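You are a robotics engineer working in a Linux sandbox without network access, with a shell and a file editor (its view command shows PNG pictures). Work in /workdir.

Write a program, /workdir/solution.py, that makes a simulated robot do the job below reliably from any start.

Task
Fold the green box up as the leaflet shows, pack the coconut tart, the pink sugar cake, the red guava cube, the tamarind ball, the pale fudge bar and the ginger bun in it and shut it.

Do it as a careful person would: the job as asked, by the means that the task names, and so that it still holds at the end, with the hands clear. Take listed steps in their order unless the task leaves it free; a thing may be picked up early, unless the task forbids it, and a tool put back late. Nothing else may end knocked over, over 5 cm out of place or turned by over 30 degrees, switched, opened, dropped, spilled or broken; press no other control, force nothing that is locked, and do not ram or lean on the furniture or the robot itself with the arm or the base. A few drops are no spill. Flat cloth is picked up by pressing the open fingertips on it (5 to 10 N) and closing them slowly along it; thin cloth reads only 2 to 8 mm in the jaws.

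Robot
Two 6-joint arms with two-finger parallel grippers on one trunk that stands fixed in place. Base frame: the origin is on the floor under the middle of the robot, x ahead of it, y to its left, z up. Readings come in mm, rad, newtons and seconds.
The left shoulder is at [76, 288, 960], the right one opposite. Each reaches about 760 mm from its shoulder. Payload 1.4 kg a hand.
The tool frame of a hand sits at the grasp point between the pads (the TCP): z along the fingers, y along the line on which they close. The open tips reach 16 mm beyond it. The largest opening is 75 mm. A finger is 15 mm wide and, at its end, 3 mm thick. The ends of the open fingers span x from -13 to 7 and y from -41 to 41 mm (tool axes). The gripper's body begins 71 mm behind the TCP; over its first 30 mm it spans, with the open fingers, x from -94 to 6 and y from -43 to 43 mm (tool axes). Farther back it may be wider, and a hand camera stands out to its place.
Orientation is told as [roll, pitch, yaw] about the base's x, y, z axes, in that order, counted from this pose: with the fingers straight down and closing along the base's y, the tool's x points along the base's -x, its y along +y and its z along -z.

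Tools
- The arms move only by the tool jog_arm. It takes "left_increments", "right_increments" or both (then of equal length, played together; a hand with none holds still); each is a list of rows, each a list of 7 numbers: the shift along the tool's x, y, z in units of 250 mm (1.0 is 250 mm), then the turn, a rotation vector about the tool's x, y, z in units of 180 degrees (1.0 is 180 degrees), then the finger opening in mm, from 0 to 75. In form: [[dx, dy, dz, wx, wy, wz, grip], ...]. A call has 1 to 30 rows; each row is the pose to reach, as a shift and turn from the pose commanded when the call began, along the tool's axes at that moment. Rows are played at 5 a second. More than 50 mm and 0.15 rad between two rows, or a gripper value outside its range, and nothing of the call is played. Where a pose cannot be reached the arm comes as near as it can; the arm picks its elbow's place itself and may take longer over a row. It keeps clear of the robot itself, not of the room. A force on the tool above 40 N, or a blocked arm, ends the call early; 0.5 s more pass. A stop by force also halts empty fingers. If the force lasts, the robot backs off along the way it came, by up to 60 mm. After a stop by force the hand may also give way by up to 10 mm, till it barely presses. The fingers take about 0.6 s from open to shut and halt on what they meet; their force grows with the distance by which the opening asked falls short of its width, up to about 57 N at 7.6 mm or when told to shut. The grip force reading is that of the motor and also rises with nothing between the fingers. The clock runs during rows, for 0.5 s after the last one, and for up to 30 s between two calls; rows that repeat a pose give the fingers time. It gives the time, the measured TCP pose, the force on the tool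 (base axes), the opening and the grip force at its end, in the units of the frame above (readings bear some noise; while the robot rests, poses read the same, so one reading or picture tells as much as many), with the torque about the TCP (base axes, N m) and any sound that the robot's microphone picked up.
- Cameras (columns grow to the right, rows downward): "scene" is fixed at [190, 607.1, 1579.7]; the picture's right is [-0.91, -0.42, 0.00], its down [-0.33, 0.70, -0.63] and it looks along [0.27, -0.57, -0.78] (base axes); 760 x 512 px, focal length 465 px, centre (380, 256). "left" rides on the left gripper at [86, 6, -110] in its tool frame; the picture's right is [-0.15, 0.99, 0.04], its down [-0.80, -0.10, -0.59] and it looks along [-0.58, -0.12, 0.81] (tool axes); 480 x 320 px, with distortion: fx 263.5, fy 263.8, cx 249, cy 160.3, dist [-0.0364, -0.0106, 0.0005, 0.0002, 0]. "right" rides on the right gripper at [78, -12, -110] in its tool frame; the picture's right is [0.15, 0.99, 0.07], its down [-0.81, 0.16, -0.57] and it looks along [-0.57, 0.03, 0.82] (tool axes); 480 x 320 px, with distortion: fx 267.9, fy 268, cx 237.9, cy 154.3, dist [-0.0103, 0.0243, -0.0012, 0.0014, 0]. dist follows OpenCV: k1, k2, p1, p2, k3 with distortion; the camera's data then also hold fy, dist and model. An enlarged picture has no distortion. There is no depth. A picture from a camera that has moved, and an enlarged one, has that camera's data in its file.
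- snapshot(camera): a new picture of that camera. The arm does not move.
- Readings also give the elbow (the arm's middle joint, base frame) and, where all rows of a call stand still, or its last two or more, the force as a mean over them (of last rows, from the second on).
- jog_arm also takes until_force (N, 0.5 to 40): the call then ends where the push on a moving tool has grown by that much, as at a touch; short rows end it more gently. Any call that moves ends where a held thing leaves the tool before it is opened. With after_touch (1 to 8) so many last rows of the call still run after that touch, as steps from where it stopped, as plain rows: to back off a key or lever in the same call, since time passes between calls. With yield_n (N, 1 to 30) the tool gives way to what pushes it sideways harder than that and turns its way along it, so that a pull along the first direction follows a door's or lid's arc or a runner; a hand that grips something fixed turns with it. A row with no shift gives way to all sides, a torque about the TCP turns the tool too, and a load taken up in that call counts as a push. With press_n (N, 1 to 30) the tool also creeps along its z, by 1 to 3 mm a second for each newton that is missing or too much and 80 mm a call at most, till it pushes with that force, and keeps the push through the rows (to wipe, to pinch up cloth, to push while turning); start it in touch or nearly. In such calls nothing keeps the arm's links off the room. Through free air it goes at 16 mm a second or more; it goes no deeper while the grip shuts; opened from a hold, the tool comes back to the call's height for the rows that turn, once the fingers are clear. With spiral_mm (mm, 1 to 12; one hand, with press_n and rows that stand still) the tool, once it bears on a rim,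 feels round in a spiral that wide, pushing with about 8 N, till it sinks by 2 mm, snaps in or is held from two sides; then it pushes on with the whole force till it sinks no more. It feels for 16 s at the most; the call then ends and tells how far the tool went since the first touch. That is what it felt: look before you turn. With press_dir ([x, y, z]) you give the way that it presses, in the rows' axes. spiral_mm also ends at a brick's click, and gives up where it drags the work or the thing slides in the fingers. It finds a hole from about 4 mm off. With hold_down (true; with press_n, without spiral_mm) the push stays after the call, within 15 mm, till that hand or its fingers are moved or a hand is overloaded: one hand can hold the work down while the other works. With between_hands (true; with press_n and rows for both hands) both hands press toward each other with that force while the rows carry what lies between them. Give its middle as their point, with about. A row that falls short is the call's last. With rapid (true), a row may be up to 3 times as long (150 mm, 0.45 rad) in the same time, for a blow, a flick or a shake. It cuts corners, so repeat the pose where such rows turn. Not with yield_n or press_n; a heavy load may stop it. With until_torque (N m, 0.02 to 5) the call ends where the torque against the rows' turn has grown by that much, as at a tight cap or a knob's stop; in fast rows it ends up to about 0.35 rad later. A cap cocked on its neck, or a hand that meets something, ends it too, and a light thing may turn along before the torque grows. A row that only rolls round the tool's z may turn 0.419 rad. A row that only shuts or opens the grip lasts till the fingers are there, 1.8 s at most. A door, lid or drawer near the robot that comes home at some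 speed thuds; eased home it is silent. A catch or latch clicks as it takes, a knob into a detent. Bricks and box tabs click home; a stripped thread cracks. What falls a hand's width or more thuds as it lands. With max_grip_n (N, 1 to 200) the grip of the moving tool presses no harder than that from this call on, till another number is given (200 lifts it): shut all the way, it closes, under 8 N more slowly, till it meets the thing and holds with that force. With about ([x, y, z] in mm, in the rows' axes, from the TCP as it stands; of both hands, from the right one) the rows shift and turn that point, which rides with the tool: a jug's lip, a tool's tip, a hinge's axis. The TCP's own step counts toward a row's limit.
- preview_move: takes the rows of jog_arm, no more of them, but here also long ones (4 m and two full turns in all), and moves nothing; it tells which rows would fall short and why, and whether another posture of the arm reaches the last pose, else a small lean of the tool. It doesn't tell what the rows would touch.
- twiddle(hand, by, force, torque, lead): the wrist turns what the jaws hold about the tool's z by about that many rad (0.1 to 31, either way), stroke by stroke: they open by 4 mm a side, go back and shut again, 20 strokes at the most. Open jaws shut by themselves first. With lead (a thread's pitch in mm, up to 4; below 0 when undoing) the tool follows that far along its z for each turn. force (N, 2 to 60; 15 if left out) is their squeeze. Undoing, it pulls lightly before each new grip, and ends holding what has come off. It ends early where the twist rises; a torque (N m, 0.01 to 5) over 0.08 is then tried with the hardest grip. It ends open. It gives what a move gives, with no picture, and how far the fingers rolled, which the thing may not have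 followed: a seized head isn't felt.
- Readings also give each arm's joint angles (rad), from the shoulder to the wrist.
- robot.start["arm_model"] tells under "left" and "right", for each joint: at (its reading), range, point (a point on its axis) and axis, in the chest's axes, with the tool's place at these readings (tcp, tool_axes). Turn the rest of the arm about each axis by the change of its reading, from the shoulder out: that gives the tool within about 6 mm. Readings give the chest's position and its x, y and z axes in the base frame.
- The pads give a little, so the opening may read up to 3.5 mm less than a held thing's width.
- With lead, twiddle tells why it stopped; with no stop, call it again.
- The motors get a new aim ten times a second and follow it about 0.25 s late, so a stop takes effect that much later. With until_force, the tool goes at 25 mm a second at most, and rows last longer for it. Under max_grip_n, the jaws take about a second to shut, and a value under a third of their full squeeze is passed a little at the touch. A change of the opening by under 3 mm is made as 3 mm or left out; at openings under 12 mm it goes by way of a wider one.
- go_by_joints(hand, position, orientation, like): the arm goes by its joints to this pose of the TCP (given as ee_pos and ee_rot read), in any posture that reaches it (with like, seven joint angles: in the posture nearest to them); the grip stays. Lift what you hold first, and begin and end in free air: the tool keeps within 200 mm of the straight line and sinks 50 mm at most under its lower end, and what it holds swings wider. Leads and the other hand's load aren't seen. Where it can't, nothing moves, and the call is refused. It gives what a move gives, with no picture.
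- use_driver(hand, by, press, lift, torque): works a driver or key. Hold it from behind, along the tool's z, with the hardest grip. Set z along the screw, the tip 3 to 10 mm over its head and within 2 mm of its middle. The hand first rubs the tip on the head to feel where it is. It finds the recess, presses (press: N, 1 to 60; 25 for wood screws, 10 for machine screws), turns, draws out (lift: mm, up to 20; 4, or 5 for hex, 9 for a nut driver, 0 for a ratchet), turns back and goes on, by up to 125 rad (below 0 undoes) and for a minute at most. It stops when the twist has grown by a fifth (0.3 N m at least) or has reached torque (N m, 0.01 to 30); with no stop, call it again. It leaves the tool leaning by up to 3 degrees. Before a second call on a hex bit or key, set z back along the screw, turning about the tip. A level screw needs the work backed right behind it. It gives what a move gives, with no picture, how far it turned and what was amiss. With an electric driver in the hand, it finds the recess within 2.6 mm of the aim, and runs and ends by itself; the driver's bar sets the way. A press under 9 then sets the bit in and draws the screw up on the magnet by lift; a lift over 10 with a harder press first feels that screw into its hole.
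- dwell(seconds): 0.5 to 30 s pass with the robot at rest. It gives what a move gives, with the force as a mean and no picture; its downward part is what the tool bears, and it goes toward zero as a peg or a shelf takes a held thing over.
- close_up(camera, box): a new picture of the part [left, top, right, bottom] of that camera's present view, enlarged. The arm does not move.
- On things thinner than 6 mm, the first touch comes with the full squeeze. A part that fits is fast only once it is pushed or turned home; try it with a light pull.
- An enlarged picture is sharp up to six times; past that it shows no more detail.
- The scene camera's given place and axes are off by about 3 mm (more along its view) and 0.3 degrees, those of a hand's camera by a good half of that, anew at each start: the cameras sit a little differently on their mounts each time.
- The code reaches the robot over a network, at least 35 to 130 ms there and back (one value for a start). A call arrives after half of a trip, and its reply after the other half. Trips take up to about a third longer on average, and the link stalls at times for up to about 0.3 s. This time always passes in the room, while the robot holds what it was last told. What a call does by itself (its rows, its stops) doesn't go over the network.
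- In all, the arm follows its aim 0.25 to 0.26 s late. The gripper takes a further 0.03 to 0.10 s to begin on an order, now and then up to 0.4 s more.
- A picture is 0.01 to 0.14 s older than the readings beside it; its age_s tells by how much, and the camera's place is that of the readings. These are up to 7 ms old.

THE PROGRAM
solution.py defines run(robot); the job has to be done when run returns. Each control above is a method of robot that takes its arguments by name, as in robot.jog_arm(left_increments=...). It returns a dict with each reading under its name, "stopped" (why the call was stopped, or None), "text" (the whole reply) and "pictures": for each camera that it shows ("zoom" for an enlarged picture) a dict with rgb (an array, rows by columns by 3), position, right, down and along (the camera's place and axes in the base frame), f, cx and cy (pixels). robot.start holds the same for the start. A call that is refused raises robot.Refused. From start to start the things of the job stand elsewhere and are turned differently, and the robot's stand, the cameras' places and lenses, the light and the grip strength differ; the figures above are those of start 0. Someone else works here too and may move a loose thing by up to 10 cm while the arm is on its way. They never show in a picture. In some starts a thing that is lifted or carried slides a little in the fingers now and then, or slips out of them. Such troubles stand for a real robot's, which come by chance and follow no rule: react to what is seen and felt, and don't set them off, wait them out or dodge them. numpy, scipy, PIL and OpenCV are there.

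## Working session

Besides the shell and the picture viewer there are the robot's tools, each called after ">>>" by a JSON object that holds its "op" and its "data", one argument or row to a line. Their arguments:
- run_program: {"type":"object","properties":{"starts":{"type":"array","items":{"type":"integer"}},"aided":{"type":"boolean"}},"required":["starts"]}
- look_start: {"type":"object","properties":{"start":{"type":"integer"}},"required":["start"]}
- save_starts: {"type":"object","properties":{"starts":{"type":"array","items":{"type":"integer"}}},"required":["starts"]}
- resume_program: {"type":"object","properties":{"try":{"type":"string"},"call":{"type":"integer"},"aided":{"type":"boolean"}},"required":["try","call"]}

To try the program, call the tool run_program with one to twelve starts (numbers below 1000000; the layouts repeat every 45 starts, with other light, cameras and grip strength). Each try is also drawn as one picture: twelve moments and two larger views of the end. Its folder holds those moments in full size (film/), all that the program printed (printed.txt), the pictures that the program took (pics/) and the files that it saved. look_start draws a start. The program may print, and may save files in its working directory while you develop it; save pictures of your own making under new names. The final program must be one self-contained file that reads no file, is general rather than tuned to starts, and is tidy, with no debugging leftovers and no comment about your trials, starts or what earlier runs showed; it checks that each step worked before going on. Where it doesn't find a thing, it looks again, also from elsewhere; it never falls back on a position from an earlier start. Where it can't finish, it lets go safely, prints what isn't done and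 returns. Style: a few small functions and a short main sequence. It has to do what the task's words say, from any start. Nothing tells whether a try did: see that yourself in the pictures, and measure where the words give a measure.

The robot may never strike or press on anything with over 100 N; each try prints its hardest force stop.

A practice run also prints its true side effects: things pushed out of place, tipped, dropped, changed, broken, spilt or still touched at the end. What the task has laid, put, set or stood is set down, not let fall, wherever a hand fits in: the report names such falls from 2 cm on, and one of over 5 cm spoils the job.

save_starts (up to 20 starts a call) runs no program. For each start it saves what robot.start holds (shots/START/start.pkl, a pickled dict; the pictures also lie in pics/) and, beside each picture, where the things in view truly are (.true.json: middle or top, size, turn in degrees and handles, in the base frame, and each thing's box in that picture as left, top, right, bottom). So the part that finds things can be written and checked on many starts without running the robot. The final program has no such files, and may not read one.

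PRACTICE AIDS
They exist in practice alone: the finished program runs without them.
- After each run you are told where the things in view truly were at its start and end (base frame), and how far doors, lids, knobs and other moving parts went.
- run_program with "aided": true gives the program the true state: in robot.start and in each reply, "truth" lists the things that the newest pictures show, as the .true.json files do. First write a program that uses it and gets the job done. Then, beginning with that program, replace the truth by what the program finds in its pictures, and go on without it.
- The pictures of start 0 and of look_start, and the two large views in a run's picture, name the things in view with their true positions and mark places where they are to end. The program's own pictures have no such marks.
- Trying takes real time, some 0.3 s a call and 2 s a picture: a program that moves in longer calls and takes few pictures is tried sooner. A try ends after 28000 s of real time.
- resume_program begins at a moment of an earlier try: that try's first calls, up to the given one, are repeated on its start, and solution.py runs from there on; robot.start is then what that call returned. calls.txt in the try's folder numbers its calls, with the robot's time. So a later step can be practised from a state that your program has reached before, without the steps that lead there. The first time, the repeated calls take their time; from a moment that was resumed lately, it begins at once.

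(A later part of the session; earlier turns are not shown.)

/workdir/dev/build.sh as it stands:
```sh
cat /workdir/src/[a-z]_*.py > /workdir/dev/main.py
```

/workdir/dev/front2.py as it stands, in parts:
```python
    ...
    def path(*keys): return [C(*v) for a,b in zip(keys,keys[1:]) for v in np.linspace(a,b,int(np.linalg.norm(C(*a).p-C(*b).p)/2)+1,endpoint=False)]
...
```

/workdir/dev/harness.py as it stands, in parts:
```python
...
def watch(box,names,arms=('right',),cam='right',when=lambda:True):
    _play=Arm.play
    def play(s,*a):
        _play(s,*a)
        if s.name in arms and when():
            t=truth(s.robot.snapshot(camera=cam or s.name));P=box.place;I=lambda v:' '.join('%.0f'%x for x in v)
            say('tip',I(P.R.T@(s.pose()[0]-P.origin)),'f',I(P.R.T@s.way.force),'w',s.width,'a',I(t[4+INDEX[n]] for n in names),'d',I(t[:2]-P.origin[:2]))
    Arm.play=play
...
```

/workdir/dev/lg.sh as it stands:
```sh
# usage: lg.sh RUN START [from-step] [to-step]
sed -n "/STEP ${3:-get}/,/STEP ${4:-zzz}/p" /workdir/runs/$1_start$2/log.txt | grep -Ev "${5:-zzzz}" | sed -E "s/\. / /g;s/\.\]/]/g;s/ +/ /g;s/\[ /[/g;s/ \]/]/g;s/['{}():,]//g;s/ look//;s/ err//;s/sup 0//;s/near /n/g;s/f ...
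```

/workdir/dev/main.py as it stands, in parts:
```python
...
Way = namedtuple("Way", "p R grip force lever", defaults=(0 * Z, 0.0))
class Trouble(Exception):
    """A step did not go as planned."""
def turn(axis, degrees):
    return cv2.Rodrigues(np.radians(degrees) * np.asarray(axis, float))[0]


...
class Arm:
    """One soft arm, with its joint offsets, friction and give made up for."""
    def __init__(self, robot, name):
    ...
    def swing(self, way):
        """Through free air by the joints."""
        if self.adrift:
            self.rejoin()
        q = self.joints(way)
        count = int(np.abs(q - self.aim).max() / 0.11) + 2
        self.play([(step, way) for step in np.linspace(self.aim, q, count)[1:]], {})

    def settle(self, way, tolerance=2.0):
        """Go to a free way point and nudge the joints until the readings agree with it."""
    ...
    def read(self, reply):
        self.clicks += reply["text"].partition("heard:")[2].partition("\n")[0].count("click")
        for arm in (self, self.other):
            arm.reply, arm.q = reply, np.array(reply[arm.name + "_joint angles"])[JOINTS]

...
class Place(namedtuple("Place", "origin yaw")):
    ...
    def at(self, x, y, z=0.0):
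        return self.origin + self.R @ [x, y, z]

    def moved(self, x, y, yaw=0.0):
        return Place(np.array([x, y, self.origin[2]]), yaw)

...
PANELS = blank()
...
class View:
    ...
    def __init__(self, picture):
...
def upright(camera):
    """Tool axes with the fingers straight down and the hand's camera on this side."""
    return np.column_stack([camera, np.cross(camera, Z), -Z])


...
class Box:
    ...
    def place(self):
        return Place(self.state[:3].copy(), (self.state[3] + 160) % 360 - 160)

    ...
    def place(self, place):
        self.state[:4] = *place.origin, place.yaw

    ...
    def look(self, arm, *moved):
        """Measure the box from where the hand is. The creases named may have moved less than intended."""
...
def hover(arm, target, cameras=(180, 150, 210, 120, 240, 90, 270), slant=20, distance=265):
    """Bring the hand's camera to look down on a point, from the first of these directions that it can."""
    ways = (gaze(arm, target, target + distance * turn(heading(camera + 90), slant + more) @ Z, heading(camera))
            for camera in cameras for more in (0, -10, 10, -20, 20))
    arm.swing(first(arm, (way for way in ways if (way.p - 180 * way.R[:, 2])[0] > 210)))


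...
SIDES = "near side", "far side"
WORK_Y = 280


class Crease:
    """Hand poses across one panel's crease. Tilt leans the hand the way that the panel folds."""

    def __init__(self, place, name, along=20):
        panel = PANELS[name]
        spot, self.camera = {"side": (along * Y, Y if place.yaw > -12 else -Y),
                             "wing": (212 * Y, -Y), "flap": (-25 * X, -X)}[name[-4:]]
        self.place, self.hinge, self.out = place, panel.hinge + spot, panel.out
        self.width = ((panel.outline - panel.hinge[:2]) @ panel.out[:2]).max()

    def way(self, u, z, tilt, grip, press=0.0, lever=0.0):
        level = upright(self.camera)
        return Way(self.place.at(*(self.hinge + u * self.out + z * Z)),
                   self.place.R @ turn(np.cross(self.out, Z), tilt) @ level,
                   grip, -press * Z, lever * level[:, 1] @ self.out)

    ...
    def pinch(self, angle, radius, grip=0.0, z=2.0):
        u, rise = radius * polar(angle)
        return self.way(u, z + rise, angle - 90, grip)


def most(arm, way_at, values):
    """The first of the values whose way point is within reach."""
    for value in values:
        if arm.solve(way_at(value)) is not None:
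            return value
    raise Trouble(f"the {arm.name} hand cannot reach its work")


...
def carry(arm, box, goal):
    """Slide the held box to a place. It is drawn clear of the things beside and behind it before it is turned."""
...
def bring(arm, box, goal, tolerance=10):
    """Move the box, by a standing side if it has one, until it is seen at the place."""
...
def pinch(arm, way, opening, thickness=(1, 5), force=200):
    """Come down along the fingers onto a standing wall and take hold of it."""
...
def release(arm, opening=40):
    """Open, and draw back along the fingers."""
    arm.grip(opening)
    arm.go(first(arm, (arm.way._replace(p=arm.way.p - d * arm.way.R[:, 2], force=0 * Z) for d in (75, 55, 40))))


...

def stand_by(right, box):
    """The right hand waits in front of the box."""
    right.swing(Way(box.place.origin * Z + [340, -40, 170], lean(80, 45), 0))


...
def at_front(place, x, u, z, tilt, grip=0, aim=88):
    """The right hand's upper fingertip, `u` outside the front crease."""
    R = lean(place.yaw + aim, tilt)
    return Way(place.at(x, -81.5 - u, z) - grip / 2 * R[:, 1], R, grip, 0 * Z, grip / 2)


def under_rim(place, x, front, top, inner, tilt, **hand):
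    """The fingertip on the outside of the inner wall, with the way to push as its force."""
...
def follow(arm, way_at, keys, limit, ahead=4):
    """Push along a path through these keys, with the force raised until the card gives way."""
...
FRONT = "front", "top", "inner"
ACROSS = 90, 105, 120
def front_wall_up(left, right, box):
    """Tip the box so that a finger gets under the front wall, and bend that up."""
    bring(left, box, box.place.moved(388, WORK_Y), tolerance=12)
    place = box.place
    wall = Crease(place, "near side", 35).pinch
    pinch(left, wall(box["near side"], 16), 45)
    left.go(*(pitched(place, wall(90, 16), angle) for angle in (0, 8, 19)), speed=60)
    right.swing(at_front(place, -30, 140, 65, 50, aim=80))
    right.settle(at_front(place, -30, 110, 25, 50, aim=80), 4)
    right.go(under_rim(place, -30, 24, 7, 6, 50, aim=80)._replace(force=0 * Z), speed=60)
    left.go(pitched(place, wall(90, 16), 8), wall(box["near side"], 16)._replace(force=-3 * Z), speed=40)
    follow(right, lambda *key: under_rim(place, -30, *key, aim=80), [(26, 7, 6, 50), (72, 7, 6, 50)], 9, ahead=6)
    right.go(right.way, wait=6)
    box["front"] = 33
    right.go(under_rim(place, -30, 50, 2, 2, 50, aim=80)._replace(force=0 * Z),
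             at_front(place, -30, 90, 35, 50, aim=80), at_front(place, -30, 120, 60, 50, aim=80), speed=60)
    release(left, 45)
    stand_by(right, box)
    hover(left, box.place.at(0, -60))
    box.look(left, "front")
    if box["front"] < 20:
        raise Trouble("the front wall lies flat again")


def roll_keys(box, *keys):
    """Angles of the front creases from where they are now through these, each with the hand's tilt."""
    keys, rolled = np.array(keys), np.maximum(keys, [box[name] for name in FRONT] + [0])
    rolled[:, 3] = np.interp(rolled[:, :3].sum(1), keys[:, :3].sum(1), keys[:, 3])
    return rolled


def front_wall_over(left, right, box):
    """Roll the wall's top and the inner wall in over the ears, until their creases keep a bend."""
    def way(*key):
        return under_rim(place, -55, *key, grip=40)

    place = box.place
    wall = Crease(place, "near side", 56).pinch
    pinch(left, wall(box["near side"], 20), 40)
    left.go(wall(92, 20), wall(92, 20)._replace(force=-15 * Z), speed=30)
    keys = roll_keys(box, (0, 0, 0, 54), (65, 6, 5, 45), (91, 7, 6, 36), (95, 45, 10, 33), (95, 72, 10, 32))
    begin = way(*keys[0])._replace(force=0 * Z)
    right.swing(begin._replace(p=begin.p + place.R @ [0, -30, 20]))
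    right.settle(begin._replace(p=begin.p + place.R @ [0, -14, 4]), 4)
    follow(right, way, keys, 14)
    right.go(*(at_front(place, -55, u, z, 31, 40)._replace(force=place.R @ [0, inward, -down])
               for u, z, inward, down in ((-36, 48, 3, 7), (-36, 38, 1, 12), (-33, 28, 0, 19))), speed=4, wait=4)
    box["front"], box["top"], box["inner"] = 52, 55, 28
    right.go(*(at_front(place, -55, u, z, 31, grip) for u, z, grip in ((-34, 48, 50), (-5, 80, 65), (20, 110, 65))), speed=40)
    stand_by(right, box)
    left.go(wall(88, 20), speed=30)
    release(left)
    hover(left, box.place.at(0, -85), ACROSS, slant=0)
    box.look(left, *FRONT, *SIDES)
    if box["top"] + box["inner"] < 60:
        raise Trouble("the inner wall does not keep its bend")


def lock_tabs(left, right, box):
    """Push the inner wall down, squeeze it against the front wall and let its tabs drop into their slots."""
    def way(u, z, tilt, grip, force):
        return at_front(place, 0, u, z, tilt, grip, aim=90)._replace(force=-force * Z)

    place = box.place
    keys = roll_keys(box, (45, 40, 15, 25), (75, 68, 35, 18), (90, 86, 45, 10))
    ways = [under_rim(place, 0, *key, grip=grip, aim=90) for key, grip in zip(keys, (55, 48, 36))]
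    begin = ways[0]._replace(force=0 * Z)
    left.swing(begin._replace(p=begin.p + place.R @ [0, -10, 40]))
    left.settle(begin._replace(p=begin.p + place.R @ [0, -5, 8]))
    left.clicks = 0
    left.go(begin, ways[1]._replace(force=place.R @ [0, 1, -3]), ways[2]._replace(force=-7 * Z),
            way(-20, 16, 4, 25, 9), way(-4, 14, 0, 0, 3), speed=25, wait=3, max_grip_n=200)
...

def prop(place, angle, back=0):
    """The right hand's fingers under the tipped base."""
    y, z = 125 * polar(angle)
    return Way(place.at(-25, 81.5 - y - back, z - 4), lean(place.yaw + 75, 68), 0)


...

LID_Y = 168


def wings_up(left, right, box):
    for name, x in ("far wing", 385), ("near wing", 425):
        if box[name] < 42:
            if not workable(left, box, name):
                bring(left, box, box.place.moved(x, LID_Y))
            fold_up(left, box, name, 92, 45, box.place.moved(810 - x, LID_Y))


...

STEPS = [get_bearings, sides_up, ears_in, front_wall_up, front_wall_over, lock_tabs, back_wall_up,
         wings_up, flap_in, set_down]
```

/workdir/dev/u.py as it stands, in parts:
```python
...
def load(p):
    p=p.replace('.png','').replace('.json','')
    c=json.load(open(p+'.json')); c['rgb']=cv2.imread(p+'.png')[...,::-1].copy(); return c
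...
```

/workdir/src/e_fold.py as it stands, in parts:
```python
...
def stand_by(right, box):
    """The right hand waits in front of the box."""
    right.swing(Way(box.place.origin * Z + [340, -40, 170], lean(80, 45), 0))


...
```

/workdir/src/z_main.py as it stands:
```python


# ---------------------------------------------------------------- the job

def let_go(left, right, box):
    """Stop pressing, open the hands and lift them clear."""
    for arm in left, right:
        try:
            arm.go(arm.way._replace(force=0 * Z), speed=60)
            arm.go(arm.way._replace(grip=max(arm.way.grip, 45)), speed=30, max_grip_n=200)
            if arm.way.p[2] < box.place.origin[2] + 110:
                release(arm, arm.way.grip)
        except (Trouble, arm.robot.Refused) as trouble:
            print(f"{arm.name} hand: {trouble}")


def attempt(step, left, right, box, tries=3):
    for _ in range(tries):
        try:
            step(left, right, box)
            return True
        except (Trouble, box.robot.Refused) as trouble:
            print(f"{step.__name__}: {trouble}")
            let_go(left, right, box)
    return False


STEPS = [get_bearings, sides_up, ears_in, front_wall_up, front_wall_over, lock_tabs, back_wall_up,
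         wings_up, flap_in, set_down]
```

```bash
cd /workdir && sh dev/lg.sh 106 11 slow | cut -c1-1000; cat runs/061_start0/solution.py | tail -22; cut -c1-160 runs/061_start0/printed.txt | tail -12
```

```text
333 STEP slow t 726.3|333 STEP front_wall_over t 726.3|338 tip -107 57 26 w 2.3 a 31 1 nan 1 76 nan d 8 6|338 pinch w 2.3 e [4 1 4]|340 tip -101 54 22 w 2.3 a 31 1 nan 0 90 nan d 9 4|342 tip -105 54 20 f 0 0 -15 w 2.3 a 31 1 nan 2 92 nan d 6 3|364 follow w 40.3 e [-0 -0 -2] f [0 2 -6]|366 tip -58 -66 5 f 0 0 -18 w 39.9 a 89 69 73 1 92 nan d 6 4|369 tip -58 -72 -2 f 0 0 -22 w 39.5 a 87 70 73 1 92 nan d 5 4|371 tip -52 -63 38 w 49.8 a 76 52 53 2 92 nan d 5 4|373 tip -57 -103 60 w 65.7 a 48 38 40 2 92 nan d 5 4|375 tip -57 -128 89 w 65.7 a 48 38 40 2 92 nan d 5 4|378 tip -105 56 23 w 2.3 a 48 nan 40 0 87 nan d 6 6|380 tip -110 57 22 w 40.3 a 48 nan 40 0 83 nan d 6 7|383 [389 294 4] [-3.6 -1.4 0.1] .60 front 40 48 top 0 38 inner 0 40 nside 81 83 fside 86 83 |383 FIXED|383 STEP lock_tabs t 780.6|388 tip 1 -121 54 w 55.1 a 48 38 40 0 83 83 d 0 0|390 tip -3 -81 39 f 0 1 -4 w 49.0 a 78 54 53 0 84 83 d -1 1|392 tip -12 -66 13 f 0 0 -12 w 36.9 a 87 67 73 0 86 86 d -3 -1|394 tip -16 -70 -3 f 0 0 
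import sys,os
sys.path.insert(0,'/workdir/dev')
from steps import *
def run(robot):
    x=Ex(robot);L,R=x.L,x.R;P=x.look()
    def st(t): x.st(t,*FW[:3],h='right');[print(l) for l in R.reply['text'].split('\n') if not l.startswith(('left','right','chest','stops','t:'))]
    for k in range(2): R.go(R.way,wait=3);st('w')
    for k in range(5):
        grip(R,R.width+3.5,wait=.2);grip(R,0,wait=2);st('p')
w [ -4.7 -68.1  20.6] e [-0.3 -3.2 -1.4] [-0.9  0.3 -0.2] F [ 2.  3. -2.] 12.1 55.1 [89.1, 72.2, 100.6] [ 0.  0. 33.] -2.0 22
w [ -5.3 -65.9  21.1] e [-0.9 -1.1 -0.9] [-0.6  0.1 -0. ] F [ 6.  6. -2.] 11.4 51.2 [89.2, 71.2, 102.8] [ 1.  0. 35.] -2.0 24
p [ -4.4 -63.9  26.4] e [-0.   1.   4.4] [-0.1 -0.1  0.1] F [ 5.  5. -2.] 10.1 48.8 [89.5, 70.6, 105.4] [ 1.  3. 44.] -2.0 27
p [ -3.2 -63.8  26.1] e [1.2 1.1 4.1] [ 0.3  0.1 -0.2] F [5. 4. 1.] 9.2 56.1 [89.7, 70.2, 107.4] [ 1.  7. 41.] -2.0 29
p [ -4.  -64.3  20.9] e [ 0.4  0.6 -1.1] [ 0.1 -0.2  0. ] F [-5. -4.  1.] 8.6 56.7 [89.9, 71.2, 109.0] [ 1.  3. 44.] -2.0 31
p [ -6.2 -67.   22.4] e [-1.8 -2.1  0.4] [-0.6  0.4  0.1] F [-10. -11.   0.] 8.6 56.9 [89.9, 71.4, 108.8] [-1. -1. 43.] -2.0 30
p [ -6.1 -66.3  21.4] e [-1.7 -1.4 -0.6] [-0.4  0.4 -0. ] F [1. 0. 2.] 11.7 57.1 [89.1, 72.2, 100.6] [-0.  2. 33.] -2.0 23
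```

```bash
cd /workdir && cat dev/dry2.py | head -50; cat > /tmp/r.py <<'E'
import sys,pickle
sys.path.insert(0,'/workdir/dev')
import harness
from main import *
L,R,box,_,_=pickle.load(open('/workdir/runs/111_start3/front_wall_over.pkl','rb'))
for y in(280,260,245,230,215):
  for x in(-55,-75):
    P=box.place.moved(388,y)
    print(y,x,[most(R,lambda t:at_front(P,x,u,z,t,g,aim=90),range(-20,50)) for u,z,g in((-36,38,42),(-31,26,40),(-4,14,0),(-4,60,0))])
E
python3 /tmp/r.py
```

```text
import sys;sys.path.insert(0,'/workdir/dev')
import main,pickle,traceback
from main import *
BODY=np.array([(x,y,z) for x in(-94,6) for y in(-43,43) for z in(-71,-101)]+[(x,y,z) for x in(66,106) for y in(-20,20) for z in(-100,-130)]+[(-90,y,-47) for y in(-26,26)])-TIP
class Rb:
    Refused=KeyError
    start=pickle.load(open(f'/workdir/shots/{sys.argv[1]}/start.pkl','rb'))
    def __getattr__(s,n): return lambda **k:s.start
def play(s,path,options,others=None):
    if others:
        for a,b in zip(path,others): play(s,[a],{});play(s.other,[b],{})
        return
    where='>'.join([f'{f.name}:{f.lineno}' for f in traceback.extract_stack() if 'main' in f.filename and f.lineno>260][-2:]);rec['n']+=1
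    po,Ro=s.other.pose();wo=po+Ro@([-44,0,-166]-TIP);bo=po+BODY@Ro.T
    for q,way in path:
        p,R,_=s.forward(q+s.offset);w=p+R@([-44,0,-166]-TIP);b=p+BODY@R.T
        for k,v in(('wrists',np.linalg.norm(w-wo)),('z',b[:,2].min()-box.state[2]),('hands',np.linalg.norm(b[:,None]-bo,axis=2).min()),('plate',min(np.linalg.norm(np.maximum(0,b[:,::2]-[165,850]),axis=1).min(),np.linalg.norm(np.maximum(0,w[::2]-[165,850]))-45))): rec[k]=min(rec.get(k,(1e9,)),(round(v),where))
    s.aim,s.way=path[-1];s.q=s.command=s.aim;s.clicks=2
Arm.play=play
Arm.width=property(lambda s:9 if any(f.name in('back_wall_up','lock_tabs') for f in traceback.extract_stack()) else 60 if traceback.extract_stack()[-2].name=='stroke' else 2.5)
def cal(arm,state,ways):
    for w in itertools.islice(ways,20): arm.swing(w)
main.calibrate=cal;Box.look=lambda *a,**k:None
r=Rb();L,R,box=Arm(r,'left'),Arm(r,'right'),Box(r);L.other,R.other=R,L
for st in STEPS:
    if st.__name__ in sys.argv[3:]: continue
    rec=dict(n=0)
    try: st(L,R,box)
    except Trouble as e: print('TROUBLE',e,[f'{f.name}:{f.lineno}' for f in traceback.extract_tb(e.__traceback__)][1:4])
    lim=dict(wrists=190,z=35,hands=70,plate=35)
    print(st.__name__,rec['n'],{k:v for k,v in rec.items() if k in lim and v[0]<lim[k]})
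    if st.__name__ in sys.argv[2:3]: break
```

```bash
cd /workdir && sed -i 's/^from main import \*/from main import *\nfrom builtins import print/' /tmp/r.py && python3 /tmp/r.py; rm -f log.txt
```

```text
280 -55 [18, 17, 15, 16]
280 -75 [15, 14, 12, 14]
260 -55 [13, 12, 10, 12]
260 -75 [10, 9, 7, 9]
245 -55 [10, 9, 7, 9]
245 -75 [7, 6, 4, 6]
230 -55 [7, 6, 4, 6]
230 -75 [4, 3, 1, 3]
215 -55 [4, 2, 0, 2]
215 -75 [1, -1, -3, -1]
```

```bash
cd /workdir && cp src/e_fold.py dev/e_fold_v1.py && python3 - <<'E'
s=open('src/e_fold.py').read()
a=s.index("def front_wall_over");b=s.index("def prop(")
new='''def front_wall_over(left, right, box):
    """Roll the wall's top and the inner wall in over the ears, and squeeze them until the tabs click."""
    def rim(*key):
        return under_rim(place, -65, *key, grip=np.interp(key[3], [42, 54], [40, 10]), aim=90)

    def way(u, z, tilt, grip, force):
        return at_front(place, -65, u, z, max(tilt, steepest), grip, aim=90)._replace(force=-force * Z)

    bring(left, box, box.place.moved(388, ROLL_Y), tolerance=14)
    place = box.place
    steepest = most(right, lambda tilt: at_front(place, -65, -15, 30, tilt, aim=90), range(0, 20))
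    wall = Crease(place, "near side", 42, slant=-30).pinch
    pinch(left, wall(box["near side"], 20), 40)
    left.go(wall(91, 20), wall(91, 20)._replace(force=-15 * Z), speed=30)
    keys = roll_keys(box, (0, 0, 0, 54), (65, 6, 5, 45), (91, 7, 6, 36), (95, 45, 10, 33), (95, 72, 10, 32))
    begin = rim(*keys[0])._replace(force=0 * Z)
    right.swing(begin._replace(p=begin.p + place.R @ [0, -30, 25]))
    right.settle(begin._replace(p=begin.p + place.R @ [0, -14, 4]), 4)
    follow(right, rim, keys, 14)
    box["front"], box["top"], box["inner"], right.clicks = 52, 55, 55, 0
    right.go(way(-36, 48, 31, 40, 7), way(-36, 38, 28, 40, 12), way(-33, 28, 24, 40, 17), speed=5, wait=1)
    right.go(way(-29, 22, 14, 35, 16), way(-20, 16, 6, 25, 12), way(-4, 14, 0, 0, 5), speed=15, wait=2, max_grip_n=200)
    for squeeze, force in (25, 10), (20, 22), (200, 10), (16, 25):
        if right.clicks < 2:
            right.go(way(-4, 14, 0, 0, force), speed=25, wait=1.6, max_grip_n=squeeze)
    right.go(way(-4, 14, 0, 0, 0), speed=25)
    right.go(way(-10, 14, 0, 12, 0), speed=999)
    right.go(way(-26, 18, 0, 45, 0), speed=20, max_grip_n=200)
    release(right, 45)
    stand_by(right, box)
    left.go(wall(89, 20), speed=30)
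    release(left)
    if right.clicks:
        box["front"], box["top"], box["inner"], box["near side"], box["far side"] = 90, 81, 98, 90, 90
    hover(left, box.place.at(0, -85), ACROSS, slant=0)
    box.look(left, *FRONT, *SIDES)
    if box["front"] < 80:
        raise Trouble("the tabs do not hold")


'''
s=s[:a]+new+s[b:]
s=s.replace('''    def __init__(self, place, name, along=20):
        panel = PANELS[name]
        spot, self.camera = {"side": (along * Y, Y if place.yaw > -12 else -Y),
                             "wing": (212 * Y, -Y), "flap": (-25 * X, -X)}[name[-4:]]
''','''    def __init__(self, place, name, along=20, slant=0):
        panel = PANELS[name]
        spot, camera = {"side": (along * Y, Y if place.yaw > -12 else -Y),
                        "wing": (212 * Y, -Y), "flap": (-25 * X, -X)}[name[-4:]]
        self.level = turn(X, slant) @ upright(camera)
''').replace('''        level = upright(self.camera)
        return Way(self.place.at(*(self.hinge + u * self.out + z * Z)),
                   self.place.R @ turn(np.cross(self.out, Z), tilt) @ level,
                   grip, -press * Z, lever * level[:, 1] @ self.out)''','''        return Way(self.place.at(*(self.hinge + u * self.out + z * Z)),
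                   self.place.R @ turn(np.cross(self.out, Z), tilt) @ self.level,
                   grip, -press * Z, lever * self.level[:, 1] @ self.out)''')
s=s.replace("WORK_Y = 280\n","WORK_Y, ROLL_Y, LID_Y = 280, 242, 168\n").replace("LID_Y = 168\n\n\ndef wings","def wings")
s=s.replace('''    release(left, 45)
    stand_by(right, box)
    hover(left, box.place.at(0, -60))''','''    stand_by(right, box)
    carry(left, box, place.moved(388, ROLL_Y))
    release(left, 45)
    hover(left, box.place.at(0, -60))''')
open('src/e_fold.py','w').write(s)
s=open('src/z_main.py').read().replace("lock_tabs, ","");open('src/z_main.py','w').write(s)
E
sh dev/build.sh; python3 dev/dry2.py 3; grep STEP runs/111_start3/log.txt; cat > solution.py <<'E'
import sys
sys.path.insert(0,'/workdir/dev')
import harness,main
from main import *
def slow(L,R,box):
    on=[0]
    harness.watch(box,('front','top','inner','base'),('left','right'),None,lambda:on[0])
    _go=Arm.go
    def go(s,*ways,wait=0,**k):
        on[0]=sys._getframe(1).f_code.co_name in('front_wall_over',)
        if not on[0]: return _go(s,*ways,wait=wait,**k)
        for i,w in enumerate(ways): _go(s,w,wait=wait*(i==len(ways)-1),**k)
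        on[0]=0
    Arm.go=go
def run(robot): harness.go(robot,'front_wall_up',steps=[slow,front_wall_up,front_wall_over],fix=True,tries=1)
E
```

```text
get_bearings 44 {'plate': (26, 'get_bearings:602')}
sides_up 97 {'z': (24, 'sides_up:787>fold_up:718'), 'plate': (21, 'fold_up:711>catch:681')}
ears_in 46 {'z': (29, 'ears_in:847>hold_down:817'), 'hands': (33, 'ears_in:850>ear_in:835')}
front_wall_up 22 {}
front_wall_over 34 {'hands': (45, 'front_wall_over:956')}
back_wall_up 12 {}
wings_up 90 {}
flap_in 52 {'z': (34, 'flap_in:1011>fold_up:718')}
set_down 11 {}
0 STEP spy t 0.0 real 0
0 STEP get_bearings t 0.0 real 0
81 STEP sides_up t 185.7 real 156
264 STEP ears_in t 565.4 real 621
334 STEP front_wall_up t 723.4 real 846
358 STEP front_wall_over t 766.0 real 906
398 STEP lock_tabs t 824.0 real 1004
```

>>> {"op": "resume_program", "data": {
  "try": "111_start3",
  "call": 334,
  "aided": true
}}

```text
start 3: the program ran to its end; ended at 861 s after 103 calls; force stops 0; side effects: none; picture: runs/114_start3/film.png
truly, at the start (base frame, mm): green box middle [376.0, 155.0, 751.0], turned 4.0 degrees; coconut tart middle [526.0, -44.0, 764.0], turned 29.0 degrees; green box inside top [376.0, 157.0, 752.0], turned 4.0 degrees; pink sugar cake middle [627.0, -163.0, 764.0], turned 77.0 degrees; red guava cube middle [493.0, -156.0, 766.0], turned 115.0 degrees; tamarind ball middle [541.0, -110.0, 767.0], turned 178.0 degrees; pale fudge bar middle [462.0, -115.0, 764.0], turned 30.0 degrees; ginger bun middle [564.0, -185.0, 764.0], turned 91.0 degrees; green box left side middle [248.0, 146.0, 751.0], turned to 0.0 degrees (shut 90.0, open 0.0); green box left front ear middle [256.0, 41.0, 751.0], turned to 0.0 degrees (shut 90.0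, open 0.0); green box front wall middle [383.0, 52.0, 751.0], turned to -0.0 degrees (shut 90.0, open 0.0); green box wall top middle [385.0, 27.0, 751.0], turned to -0.0 degrees (shut 90.0, open 0.0); green box left back ear middle [241.0, 248.0, 751.0], turned to 0.0 degrees (shut 90.0, open 0.0); green box inner wall middle [387.0, 3.0, 751.0], turned to 0.0 degrees (shut 90.0, open 0.0); green box back wall middle [368.0, 258.0, 751.0], turned to -0.0 degrees (shut 90.0, open 0.0); baking tray middle [535.0, -133.0, 753.0], turned 42.0 degrees
truly, at the end (base frame, mm): green box middle [385.0, 236.0, 751.0], turned -1.0 degrees; coconut tart middle [526.0, -44.0, 764.0], turned 29.0 degrees; green box inside top [385.0, 237.0, 753.0], turned -1.0 degrees; pink sugar cake middle [627.0, -163.0, 764.0], turned 77.0 degrees; red guava cube middle [493.0, -156.0, 766.0], turned 115.0 degrees; tamarind ball middle [541.0, -110.0, 767.0], turned 178.0 degrees; pale fudge bar middle [462.0, -115.0, 764.0], turned 30.0 degrees; ginger bun middle [564.0, -185.0, 764.0], turned 91.0 degrees; green box inner wall middle [384.0, 151.0, 796.0], turned to 59.1 degrees (shut 90.0, open 0.0); green box wall top middle [384.0, 129.0, 788.0], turned to 55.7 degrees (shut 90.0, open 0.0); green box front wall middle [384.0, 141.0, 768.0], turned to 52.4 degrees (shut 90.0, open 0.0); green box left front ear middle [302.0, 158.0, 775.0], turned to 88.5 degrees (shut 90.0, open 0.0); green box right front ear middle [463.0, 156.0, 772.0], turned to 87.8 degrees (shut 90.0, open 0.0); green box left side middle [276.0, 237.0, 773.0], turned to 83.7 degrees (shut 90.0, open 0.0); green box right side middle [491.0, 235.0, 773.0], turned to 90.8 degrees (shut 90.0, open 0.0); green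 box left back ear middle [301.0, 316.0, 775.0], turned to 87.8 degrees (shut 90.0, open 0.0)
truly, parts that move: green box left side turns from 90 (shut) to 0 (open) degrees: 0 at the start, 0 to 134.1 on the way, 83.7 at the end; green box left front ear turns from 90 (shut) to 0 (open) degrees: 0 at the start, -0.8 to 150.1 on the way, 88.5 at the end; green box front wall turns from 90 (shut) to 0 (open) degrees: -0 at the start, -2.1 to 91.2 on the way, 52.4 at the end; green box wall top turns from 90 (shut) to 0 (open) degrees: -0 at the start, -0.1 to 98.3 on the way, 55.7 at the end; green box left back ear turns from 90 (shut) to 0 (open) degrees: 0 at the start, -2.1 to 148.4 on the way, 87.8 at the end; green box inner wall turns from 90 (shut) to 0 (open) degrees: 0 at the start, 0 to 102.9 on the way, 59.1 at the end; green box back wall turns from 90 (shut) to 0 (open) degrees: -0 at the start, -0.9 to 12.1 on the way, -0.2 at the end; green box right side turns from 90 (shut) to 0 (open) degrees: 0 at the start, 0 to 152.3 on the way, 90.8 at the end
FAILED front_wall_over
```

```bash
cd /workdir && sh dev/lg.sh 114 3 slow
```

```text
334 STEP slow t 723.5|334 STEP front_wall_up t 723.5|340 pinch w 2.1 e [3 -0 3]|352 follow w 0.0 e [-3 -2 -1] f [0 3 1]|361 [385 243 -0] [3.1 2.1 -0.1] .76 front 34 34 |361 STEP front_wall_over t 769.1|366 pinch w 2.1 e [-1 1 0]|368 tip -103 41 22 w 2.1 a 34 nan nan 0 d 5 -3|370 tip -107 43 21 f 0 0 -15 w 2.1 a 34 nan nan 0 d 4 -3|392 follow w 39.6 e [-0 -4 -9] f [1 5 -7]|394 tip -64 -67 29 f 0 0 -7 w 39.8 a 91 88 11 0 d 4 -2|396 tip -66 -67 18 f 0 0 -12 w 40.0 a 91 81 39 0 d 4 -2|398 tip -66 -71 3 f 0 0 -17 w 39.3 a 90 98 41 0 d 4 -2|400 tip -67 -71 -0 f 0 0 -16 w 36.6 a 90 98 48 0 d 4 -2|404 tip -65 -75 0 f 0 0 -12 w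 24.8 a 88 84 77 0 d 4 -2|405 tip -65 -75 0 f 0 0 -12 w 24.8 a 88 84 77 0 d 4 -2|406 tip -65 -75 0 f 0 0 -12 w 24.8 a 88 84 77 0 d 4 -2|408 tip -62 -77 2 f 0 0 -5 w 15.2 a 89 73 98 0 d 4 -2|410 tip -62 -80 -2 f 0 0 -10 w 14.7 a 89 72 100 0 d 4 -2|412 tip -65 -81 -6 f 0 0 -22 w 14.7 a 89 72 100 0 d 4 -2|414 tip -62 -79 1 f 0 0 -10 w 14.0 a 89 72 102 0 d 4 -2|416 tip -65 -83 -11 f 0 0 -25 w 14.0 a 89 71 102 0 d 4 -2|418 tip -63 -78 4 w 13.8 a 89 71 102 0 d 3 -3|420 tip -67 -79 5 w 13.6 a 89 71 103 2 d 2 -4|422 tip -66 -74 16 w 45.5 a 85 69 72 0 d 2 -4|428 tip -106 42 24 w 2.1 a 53 nan 60 0 d 1 -4|433 [385 244 -0] [-0.9 4.9 0.5] .90 front 47 52 top 50 56 inner 66 59 nside 85 84 fside 91 91 |433 !! front_wall_over the tabs do not hold|
```

```bash
cd /workdir && python3 - <<'E'
s=open('src/e_fold.py').read()
a=s.index("def front_wall_over");b=s.index("def prop(")
new='''def astride(place, u, z, tilt, grip, force):
    """The right hand's fingers on both sides of the front wall, pressing down."""
    return at_front(place, -65, u, z, tilt, grip, aim=90)._replace(force=-force * Z)


def roll_over(right, box):
    """Roll the wall's top and the inner wall in over the ears, and shut the fingers on both walls."""
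    def rim(*key):
        return under_rim(box.place, -65, *key, grip=np.interp(key[3], [42, 54], [40, 10]), aim=90)

    way = functools.partial(astride, box.place)
    tilt = most(right, lambda tilt: way(-25, 30, tilt, 30, 0), range(6, 20))
    keys = roll_keys(box, (0, 0, 0, 54), (65, 6, 5, 45), (91, 7, 6, 36), (95, 45, 10, 33), (95, 72, 10, 32))
    begin = rim(*keys[0])._replace(force=0 * Z)
    right.swing(begin._replace(p=begin.p + box.place.R @ [0, -30, 25]))
    right.settle(begin._replace(p=begin.p + box.place.R @ [0, -14, 4]), 4)
    follow(right, rim, keys, 14)
    box["front"], box["top"], box["inner"], right.clicks = 52, 55, 55, 0
    right.go(way(-36, 48, 31, 40, 7), way(-36, 38, 28, 40, 12), way(-33, 28, 24, 40, 17), speed=5, wait=1)
    right.go(way(-29, 22, tilt + 5, 35, 16), way(-20, 16, tilt, 25, 12), way(-4, 18, tilt, 0, 3),
             speed=15, wait=1, max_grip_n=200)


def lock_tabs(right, box):
    """Draw the box near enough to hold its front wall upright, and work the tabs into their slots."""
    box.place = box.place.moved(385, LID_Y)
    way = functools.partial(astride, box.place)
    right.go(right.way._replace(force=0 * Z), way(-4, 18, -3, 0, 0), speed=50, wait=1)
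    for squeeze, tilt, force in (25, -3, 10), (200, -9, 10), (20, 0, 22), (200, 3, 10), (16, -6, 25):
        if right.clicks < 2:
            right.go(way(-4, 16, tilt, 0, force), speed=25, wait=1.6, max_grip_n=squeeze)
    right.go(way(-4, 16, 0, 0, 0), speed=25)
    right.go(way(-10, 16, 0, 12, 0), speed=999)
    right.go(way(-26, 20, 0, 45, 0), speed=20, max_grip_n=200)
    release(right, 45)


def front_wall_over(left, right, box):
    bring(left, box, box.place.moved(388, ROLL_Y), tolerance=14)
    wall = Crease(box.place, "near side", 42, slant=-30).pinch
    pinch(left, wall(box["near side"], 20), 40)
    left.go(wall(91, 20), wall(91, 20)._replace(force=-15 * Z), speed=30)
    roll_over(right, box)
    left.go(wall(89, 20), speed=30)
    release(left)
    lock_tabs(right, box)
    stand_by(right, box)
    if right.clicks:
        box["front"], box["top"], box["inner"], box["near side"], box["far side"] = 90, 81, 98, 90, 90
    hover(left, box.place.at(0, -60))
    box.look(left, *FRONT, *SIDES)
    if box["front"] < 80:
        raise Trouble("the tabs do not hold")


'''
s=s[:a]+new+s[b:]
s=s.replace("[340, -40, 170]","[340, min(box.place.origin[1] - 290, -40), 170]")
open('src/e_fold.py','w').write(s)
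E
sh dev/build.sh; python3 dev/dry2.py 3 back_wall_up | tail -2; sed -i "s/in('front_wall_over',)/in('front_wall_over','lock_tabs','roll_over')/" solution.py
```

```text
front_wall_over 35 {'hands': (43, 'front_wall_over:977>roll_over:954')}
back_wall_up 12 {}
```

>>> {"op": "resume_program", "data": {
  "try": "111_start3",
  "call": 334,
  "aided": true
}}

```text
start 3: the program ran to its end; ended at 856 s after 96 calls; force stops 0; side effects: none; picture: runs/115_start3/film.png
truly, at the start (base frame, mm): green box middle [376.0, 155.0, 751.0], turned 4.0 degrees; coconut tart middle [526.0, -44.0, 764.0], turned 29.0 degrees; green box inside top [376.0, 157.0, 752.0], turned 4.0 degrees; pink sugar cake middle [627.0, -163.0, 764.0], turned 77.0 degrees; red guava cube middle [493.0, -156.0, 766.0], turned 115.0 degrees; tamarind ball middle [541.0, -110.0, 767.0], turned 178.0 degrees; pale fudge bar middle [462.0, -115.0, 764.0], turned 30.0 degrees; ginger bun middle [564.0, -185.0, 764.0], turned 91.0 degrees; green box left side middle [248.0, 146.0, 751.0], turned to 0.0 degrees (shut 90.0, open 0.0); green box left front ear middle [256.0, 41.0, 751.0], turned to 0.0 degrees (shut 90.0, open 0.0); green box front wall middle [383.0, 52.0, 751.0], turned to -0.0 degrees (shut 90.0, open 0.0); green box wall top middle [385.0, 27.0, 751.0], turned to -0.0 degrees (shut 90.0, open 0.0); green box left back ear middle [241.0, 248.0, 751.0], turned to 0.0 degrees (shut 90.0, open 0.0); green box inner wall middle [387.0, 3.0, 751.0], turned to 0.0 degrees (shut 90.0, open 0.0); green box back wall middle [368.0, 258.0, 751.0], turned to -0.0 degrees (shut 90.0, open 0.0); baking tray middle [535.0, -133.0, 753.0], turned 42.0 degrees
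truly, at the end (base frame, mm): green box middle [382.0, 166.0, 751.0], turned 0.0 degrees; coconut tart middle [526.0, -44.0, 764.0], turned 29.0 degrees; green box inside top [382.0, 167.0, 753.0], turned 0.0 degrees; pink sugar cake middle [627.0, -163.0, 764.0], turned 77.0 degrees; red guava cube middle [493.0, -156.0, 766.0], turned 115.0 degrees; tamarind ball middle [541.0, -110.0, 767.0], turned 178.0 degrees; pale fudge bar middle [462.0, -115.0, 764.0], turned 30.0 degrees; ginger bun middle [564.0, -185.0, 764.0], turned 91.0 degrees; green box wall top middle [382.0, 87.0, 795.0], turned to 75.4 degrees (shut 90.0, open 0.0); green box inner wall middle [382.0, 91.0, 775.0], turned to 103.3 degrees (shut 90.0, open 0.0); green box front wall middle [382.0, 84.0, 773.0], turned to 89.5 degrees (shut 90.0, open 0.0); green box left side middle [275.0, 166.0, 773.0], turned to 88.3 degrees (shut 90.0, open 0.0); green box right side middle [488.0, 165.0, 773.0], turned to 90.9 degrees (shut 90.0, open 0.0); green box left back ear middle [299.0, 245.0, 773.0], turned to 87.8 degrees (shut 90.0, open 0.0); green box right back ear middle [464.0, 246.0, 772.0], turned to 85.2 degrees (shut 90.0, open 0.0); green box back wall middle [382.0, 269.0, 751.0], turned to 0.0 degrees (shut 90.0, open 0.0)
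truly, parts that move: green box left side turns from 90 (shut) to 0 (open) degrees: 0 at the start, 0 to 90.5 on the way, 88.3 at the end; green box left front ear turns from 90 (shut) to 0 (open) degrees: 0 at the start, 0 to 100.8 on the way, 89.5 at the end; green box front wall turns from 90 (shut) to 0 (open) degrees: -0 at the start, -0 to 91.1 on the way, 89.5 at the end; green box wall top turns from 90 (shut) to 0 (open) degrees: -0 at the start, -0.1 to 98.6 on the way, 75.4 at the end; green box left back ear turns from 90 (shut) to 0 (open) degrees: 0 at the start, 0 to 88 on the way, 87.8 at the end; green box inner wall turns from 90 (shut) to 0 (open) degrees: 0 at the start, 0 to 109.5 on the way, 103.3 at the end; green box back wall turns from 90 (shut) to 0 (open) degrees: -0 at the start, -0.4 to 11 on the way, 0 at the end; green box right side turns from 90 (shut) to 0 (open) degrees: 89.5 at the start, 89.3 to 90.9 on the way, 90.9 at the end
```

```bash
cd /workdir && sh dev/lg.sh 115 3 front_wall_over
```

```text
359 STEP front_wall_over t 766.5|363 pinch w 2.1 e [2 1 1]|365 tip -103 42 22 w 2.1 a 34 nan nan 0 d 5 -3|367 tip -107 43 20 f 0 0 -15 w 2.1 a 34 nan nan 0 d 2 -3|389 follow w 40.2 e [-2 -5 -10] f [1 6 -6]|391 tip -67 -68 27 f 0 0 -7 w 40.7 a 91 90 11 0 d 2 -3|393 tip -66 -69 6 f 0 0 -12 w 41.2 a 90 97 36 0 d 2 -3|395 tip -67 -70 3 f 0 0 -17 w 40.9 a 90 98 37 0 d 2 -3|397 tip -67 -71 0 f 0 0 -16 w 35.0 a 91 99 48 0 d 2 -3|399 tip -67 -72 -0 f 0 0 -12 w 26.5 a 90 98 58 0 d 2 -3|401 tip -64 -76 3 f 0 0 -3 w 16.8 a 89 76 93 0 d 2 -3|403 tip -106 43 21 w 2.1 a 89 75 95 0 d 1 -2|407 tip -66 -2 9 w 11.7 a 90 70 107 0 d -0 72|409 tip -65 -62 19 w 11.7 a 90 70 107 6 d -0 16|411 tip -68 -76 1 f 0 0 -10 w 9.0 a 90 71 110 0 d -2 5|413 tip -64 -67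 7 f 0 0 -10 w 9.0 a 91 71 109 2 d 4 12|415 tip -64 -72 -1 f 0 0 -22 w 9.0 a 90 71 109 1 d 4 9|417 tip -63 -71 2 f 0 0 -10 w 8.5 a 90 71 109 3 d 4 9|419 tip -68 -70 -2 f 0 0 -25 w 9.4 a 91 72 108 0 d 4 9|421 tip -68 -76 8 w 9.0 a 90 73 107 1 d -2 2|423 tip -69 -79 10 w 12.0 a 90 75 104 0 d -2 1|425 tip -69 -78 15 w 44.9 a 90 75 103 0 d -2 1|430 [385 195 -1] [2.5 26.1 -0.6] .70 front 48 90 top 49 75 inner 65 103 nside 79 88 fside 90 91 |430 FIXED|430 END|
```

```bash
cd /workdir && python3 - <<'E'
s=open('src/e_fold.py').read()
a=s.index("    right.go(right.way._replace(force=0 * Z), way(-4, 18, -3");b=s.index("def front_wall_over(")
new='''    right.go(right.way._replace(force=0 * Z), way(-4, 12, -3, 0, 0), way(-4, 12, -3, 0, 8), speed=50, wait=1)
    for squeeze, force in (20, 22), (28, 28), (14, 22), (40, 30):
        if right.clicks < 2:
            right.go(way(-10, 12, 0, 12, 0), speed=60, wait=0.4, max_grip_n=200)
            right.settle(way(-10, 27, 0, 12, 0), 3)
            right.go(way(-4, 27, 0, 0, 0), speed=999, wait=0.8)
            right.go(way(-4, 27, 0, 0, force), speed=25, wait=1.6, max_grip_n=squeeze)
    right.go(way(-4, 16, 0, 0, 0), speed=40)
    right.go(way(-10, 16, 0, 12, 0), speed=999)
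    right.go(way(-26, 20, 0, 45, 0), speed=30, max_grip_n=200)
    release(right, 45)


'''
s=s[:a]+new+s[b:]
s=s.replace('''    if right.clicks:
        box["front"], box["top"], box["inner"], box["near side"], box["far side"] = 90, 81, 98, 90, 90
''','''    box.seen = box.state.copy()
    box["front"], box["top"], box["inner"], box["near side"], box["far side"] = 90, 81, 98, 90, 90
''')
open('src/e_fold.py','w').write(s)
E
sh dev/build.sh; python3 dev/dry2.py 3 back_wall_up | tail -2; sed -i "s/front_wall_up,front_wall_over\]/front_wall_up,front_wall_over,back_wall_up,wings_up,flap_in,set_down]/" solution.py
```

```text
front_wall_over 35 {'hands': (43, 'front_wall_over:980>roll_over:954')}
back_wall_up 12 {}
```

>>> {"op": "resume_program", "data": {
  "try": "111_start3",
  "call": 334,
  "aided": true
}}

```text
start 3: the program ran to its end; ended at 1270 s after 303 calls; force stops 0; side effects: none; picture: runs/116_start3/film.png
truly, at the start (base frame, mm): green box middle [376.0, 155.0, 751.0], turned 4.0 degrees; coconut tart middle [526.0, -44.0, 764.0], turned 29.0 degrees; green box inside top [376.0, 157.0, 752.0], turned 4.0 degrees; pink sugar cake middle [627.0, -163.0, 764.0], turned 77.0 degrees; red guava cube middle [493.0, -156.0, 766.0], turned 115.0 degrees; tamarind ball middle [541.0, -110.0, 767.0], turned 178.0 degrees; pale fudge bar middle [462.0, -115.0, 764.0], turned 30.0 degrees; ginger bun middle [564.0, -185.0, 764.0], turned 91.0 degrees; green box left side middle [248.0, 146.0, 751.0], turned to 0.0 degrees (shut 90.0, open 0.0); green box left front ear middle [256.0, 41.0, 751.0], turned to 0.0 degrees (shut 90.0, open 0.0); green box front wall middle [383.0, 52.0, 751.0], turned to -0.0 degrees (shut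 90.0, open 0.0); green box wall top middle [385.0, 27.0, 751.0], turned to -0.0 degrees (shut 90.0, open 0.0); green box left back ear middle [241.0, 248.0, 751.0], turned to 0.0 degrees (shut 90.0, open 0.0); green box inner wall middle [387.0, 3.0, 751.0], turned to 0.0 degrees (shut 90.0, open 0.0); green box back wall middle [368.0, 258.0, 751.0], turned to -0.0 degrees (shut 90.0, open 0.0); baking tray middle [535.0, -133.0, 753.0], turned 42.0 degrees
truly, at the end (base frame, mm): green box middle [367.0, 168.0, 751.0], turned 1.0 degrees; coconut tart middle [526.0, -44.0, 764.0], turned 29.0 degrees; green box inside top [367.0, 170.0, 752.0], turned 1.0 degrees; pink sugar cake middle [627.0, -163.0, 764.0], turned 77.0 degrees; red guava cube middle [493.0, -156.0, 766.0], turned 115.0 degrees; tamarind ball middle [541.0, -110.0, 767.0], turned 178.0 degrees; pale fudge bar middle [462.0, -115.0, 764.0], turned 30.0 degrees; ginger bun middle [564.0, -185.0, 764.0], turned 91.0 degrees; green box wall top middle [368.0, 90.0, 795.0], turned to 80.7 degrees (shut 90.0, open 0.0); green box left side middle [260.0, 167.0, 773.0], turned to 88.6 degrees (shut 90.0, open 0.0); green box left back ear middle [283.0, 247.0, 773.0], turned to 86.9 degrees (shut 90.0, open 0.0); green box inner wall middle [368.0, 94.0, 774.0], turned to 98.2 degrees (shut 90.0, open 0.0); green box back wall middle [365.0, 267.0, 764.0], turned to 36.5 degrees (shut 90.0, open 0.0); green box front wall middle [368.0, 87.0, 773.0], turned to 89.4 degrees (shut 90.0, open 0.0); green box lid middle [364.0, 346.0, 822.0], turned to -0.3 degrees (shut 90.0, open 0.0); green box left lid wing middle [252.0, 340.0, 834.0], turned to 49.6 degrees (shut 90.0, open 0.0)
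truly, parts that move: green box left side turns from 90 (shut) to 0 (open) degrees: 0 at the start, 0 to 90.4 on the way, 88.6 at the end; green box left front ear turns from 90 (shut) to 0 (open) degrees: 0 at the start, 0 to 99.8 on the way, 89.5 at the end; green box front wall turns from 90 (shut) to 0 (open) degrees: -0 at the start, -0 to 91.1 on the way, 89.4 at the end; green box wall top turns from 90 (shut) to 0 (open) degrees: -0 at the start, -0.1 to 98.3 on the way, 80.7 at the end; green box left back ear turns from 90 (shut) to 0 (open) degrees: 0 at the start, 0 to 88 on the way, 86.9 at the end; green box inner wall turns from 90 (shut) to 0 (open) degrees: 0 at the start, 0 to 109.3 on the way, 98.2 at the end; green box back wall turns from 90 (shut) to 0 (open) degrees: -0 at the start, -0.4 to 79.1 on the way, 36.5 at the end; green box right side turns from 90 (shut) to 0 (open) degrees: 89.5 at the start, 89.3 to 90.7 on the way, 90.7 at the end
```

```bash
cd /workdir && sh dev/lg.sh 116 3 front_wall_over
```

```text
363 STEP front_wall_over t 770.5|367 pinch w 2.1 e [1 0 0]|369 tip -103 43 22 w 2.1 a 34 nan nan 0 d 5 -1|371 tip -106 43 21 f 0 0 -15 w 2.1 a 34 nan nan 0 d 4 -1|392 follow w 39.6 e [-1 -4 -8] f [1 5 -6]|394 tip -66 -68 28 f 0 0 -7 w 39.8 a 91 89 11 0 d 4 -1|396 tip -65 -70 6 f 0 0 -12 w 39.8 a 91 98 40 0 d 3 -1|398 tip -67 -71 4 f 0 0 -17 w 39.6 a 91 98 41 0 d 3 -1|400 tip -66 -71 -1 f 0 0 -16 w 36.6 a 91 98 49 0 d 3 -1|403 tip -64 -72 1 f 0 0 -12 w 25.1 a 88 88 71 0 d 3 -1|404 tip -64 -72 1 f 0 0 -12 w 25.1 a 88 88 71 0 d 3 -1|406 tip -63 -76 3 f 0 0 -3 w 16.6 a 89 76 94 0 d 3 -1|408 tip -107 43 22 w 2.1 a 89 74 96 0 d -0 -1|412 tip -66 -4 5 w 10.8 a 90 70 108 0 d -1 71|414 tip -67 -60 14 w 10.8 a 90 70 108 4 d -2 19|416 tip -69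 -70 1 f 0 0 -8 w 8.5 a 90 71 109 0 d -2 11|418 tip -68 -79 5 w 12.4 a 90 76 103 0 d -3 1|425 tip -67 -79 23 w 8.5 a 90 76 104 0 d -3 0|426 heard click click|427 tip -70 -83 15 f 0 0 -22 w 9.0 a 90 80 100 0 d -3 0|429 tip -68 -80 20 w 9.0 a 90 80 100 0 d -3 0|431 tip -66 -80 13 w 12.0 a 89 80 99 0 d -3 -1|433 tip -67 -81 15 w 44.9 a 89 80 99 0 d -3 -1|440 [392 171 -0] [10.3 4.2 -0] .87 front 80 89 top 19 80 inner 82 99 nside 85 89 fside 91 91 |440 FIXED|440 STEP back_wall_up t 859.6|444 pinch w 8.7 e [1 -1 2]|454 [384 167 -1] [2.8 1 -0.1] .82 base 45 47 |454 STEP wings_up t 889.1|456 [383 169 -1] [1.6 2 -0.1] .80 fwing -1 0 |467 [384 170 -2] [0.8 2.2 0.4] .78 fwing 7 9 |477 [385 172 -2] [0.6 2.7 0.1] .78 fwing 14 14 |488 [385 173 -2] [-0.8 2.2 -0.1] .78 fwing 18 19 |498 [386 173 -2] [-0.3 2.7 0.5] .77 fwing 23 24 |502 catch w 2.3 e [0 -1 2]|512 [423 174 1] [3 0.8 0.7] .77 fwing 53 52 |514 [422 176 1] [2.4 3 0.6] .79 nwing 0 1 |525 [421 176 0] [4.6 1.7 0.3] .78 nwing 3 3 |536 [417 177 0] [3.5 1.3 0] .77 nwing 10 12 |546 [415 177 -0] [2.6 0.3 -0.1] .80 nwing 19 19 |554 catch w 2.5 e [6 4 9]|565 [393 174 -1] [-2.5 0.3 0] .80 nwing 51 50 |565 STEP flap_in t 1121.6|567 [392 175 -0] [-3.3 2 0.6] .69 flap 1 0 |576 [393 176 -1] [-1.7 0.8 0.4] .64 flap 8 8 |586 [392 178 -1] [-2.1 1.5 0] .81 flap 16 15 |596 [392 179 -1] [-2.3 0.9 -0] .72 flap 20 19 |601 catch w 6.2 e [-4 -1 -0]|616 [386 173 -0] [-3.7 0.2 -0.3] .77 flap 83 83 |625 [405 169 1] [15 -4.5 0.6] .65 flap 89 99 |625 FIXED|625 STEP set_down t 1249.9|629 pinch w 2.1 e [-0 -0 0]|637 [369 171 1] [0.8 -0 -0.2] .76 back 36 36 |637 END|
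```

```bash
cd /workdir && cat dev/lk.py dev/draw.py
```

```text
import sys;sys.path.insert(0,'/workdir/dev')
import main,pickle,glob
from main import *
cv2.setNumThreads(1)
np.set_printoptions(linewidth=200,suppress=True,precision=1)
def looks(pat):
    for f in sorted(glob.glob('/workdir/runs/%s/looks.pkl'%pat)):
        with open(f,'rb') as h:
            while 1:
                try: call,step,moved,prior,t,pic,p,R,clear=pickle.load(h)
                except EOFError: break
                v=View(pic);v.p,v.R=p,R;v.clear=np.unpackbits(clear).reshape(v.clear.shape)
                yield f.split('/')[3],call,step,moved,prior,t,v
def diff(a,t):
    d=a-t;d[3]=(d[3]+90)%180-90;return d
from main import *
def draw(view,f,text='',ref=None):
    v=copy.copy(view);v.p,v.R=view.p+f.shake[:3],exp(f.shake[3:]/200)@view.R
    im=v.rgb.copy() if v.rgb.dtype==np.uint8 else np.uint8(np.clip(v.rgb*170,0,255))
    im[v.clear==0]//=2
    if ref is not None:
        for R,o,p in zip(*frames(ref),PANELS.values()):
            P=p.outline@R[:,:2].T+o
            if ((P-v.p)@v.R[:,2]).min()>20: cv2.polylines(im,[np.int32(v.project(P))],True,(80,80,255),1)
    o,l,px,lv=borders(v,f.state);m,fd=edges(v,px,lv,3)
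    for p,ok in zip(px,fd&(abs(m)<1.6)): cv2.circle(im,tuple(np.int32(p+.5)),1,(255,255,0) if ok else(255,0,0),-1)
    im=cv2.resize(im,(480,320));cv2.putText(im,text+' %.2f'%f.support,(5,310),0,.5,(255,255,255),1)
    return im
def sheet(ims,cols=4):
    ims=list(ims);ims+=[0*ims[0]]*(-len(ims)%cols)
    cv2.imwrite('/tmp/m.png',np.vstack([np.hstack(ims[i:i+cols]) for i in range(0,len(ims),cols)])[...,::-1])
```

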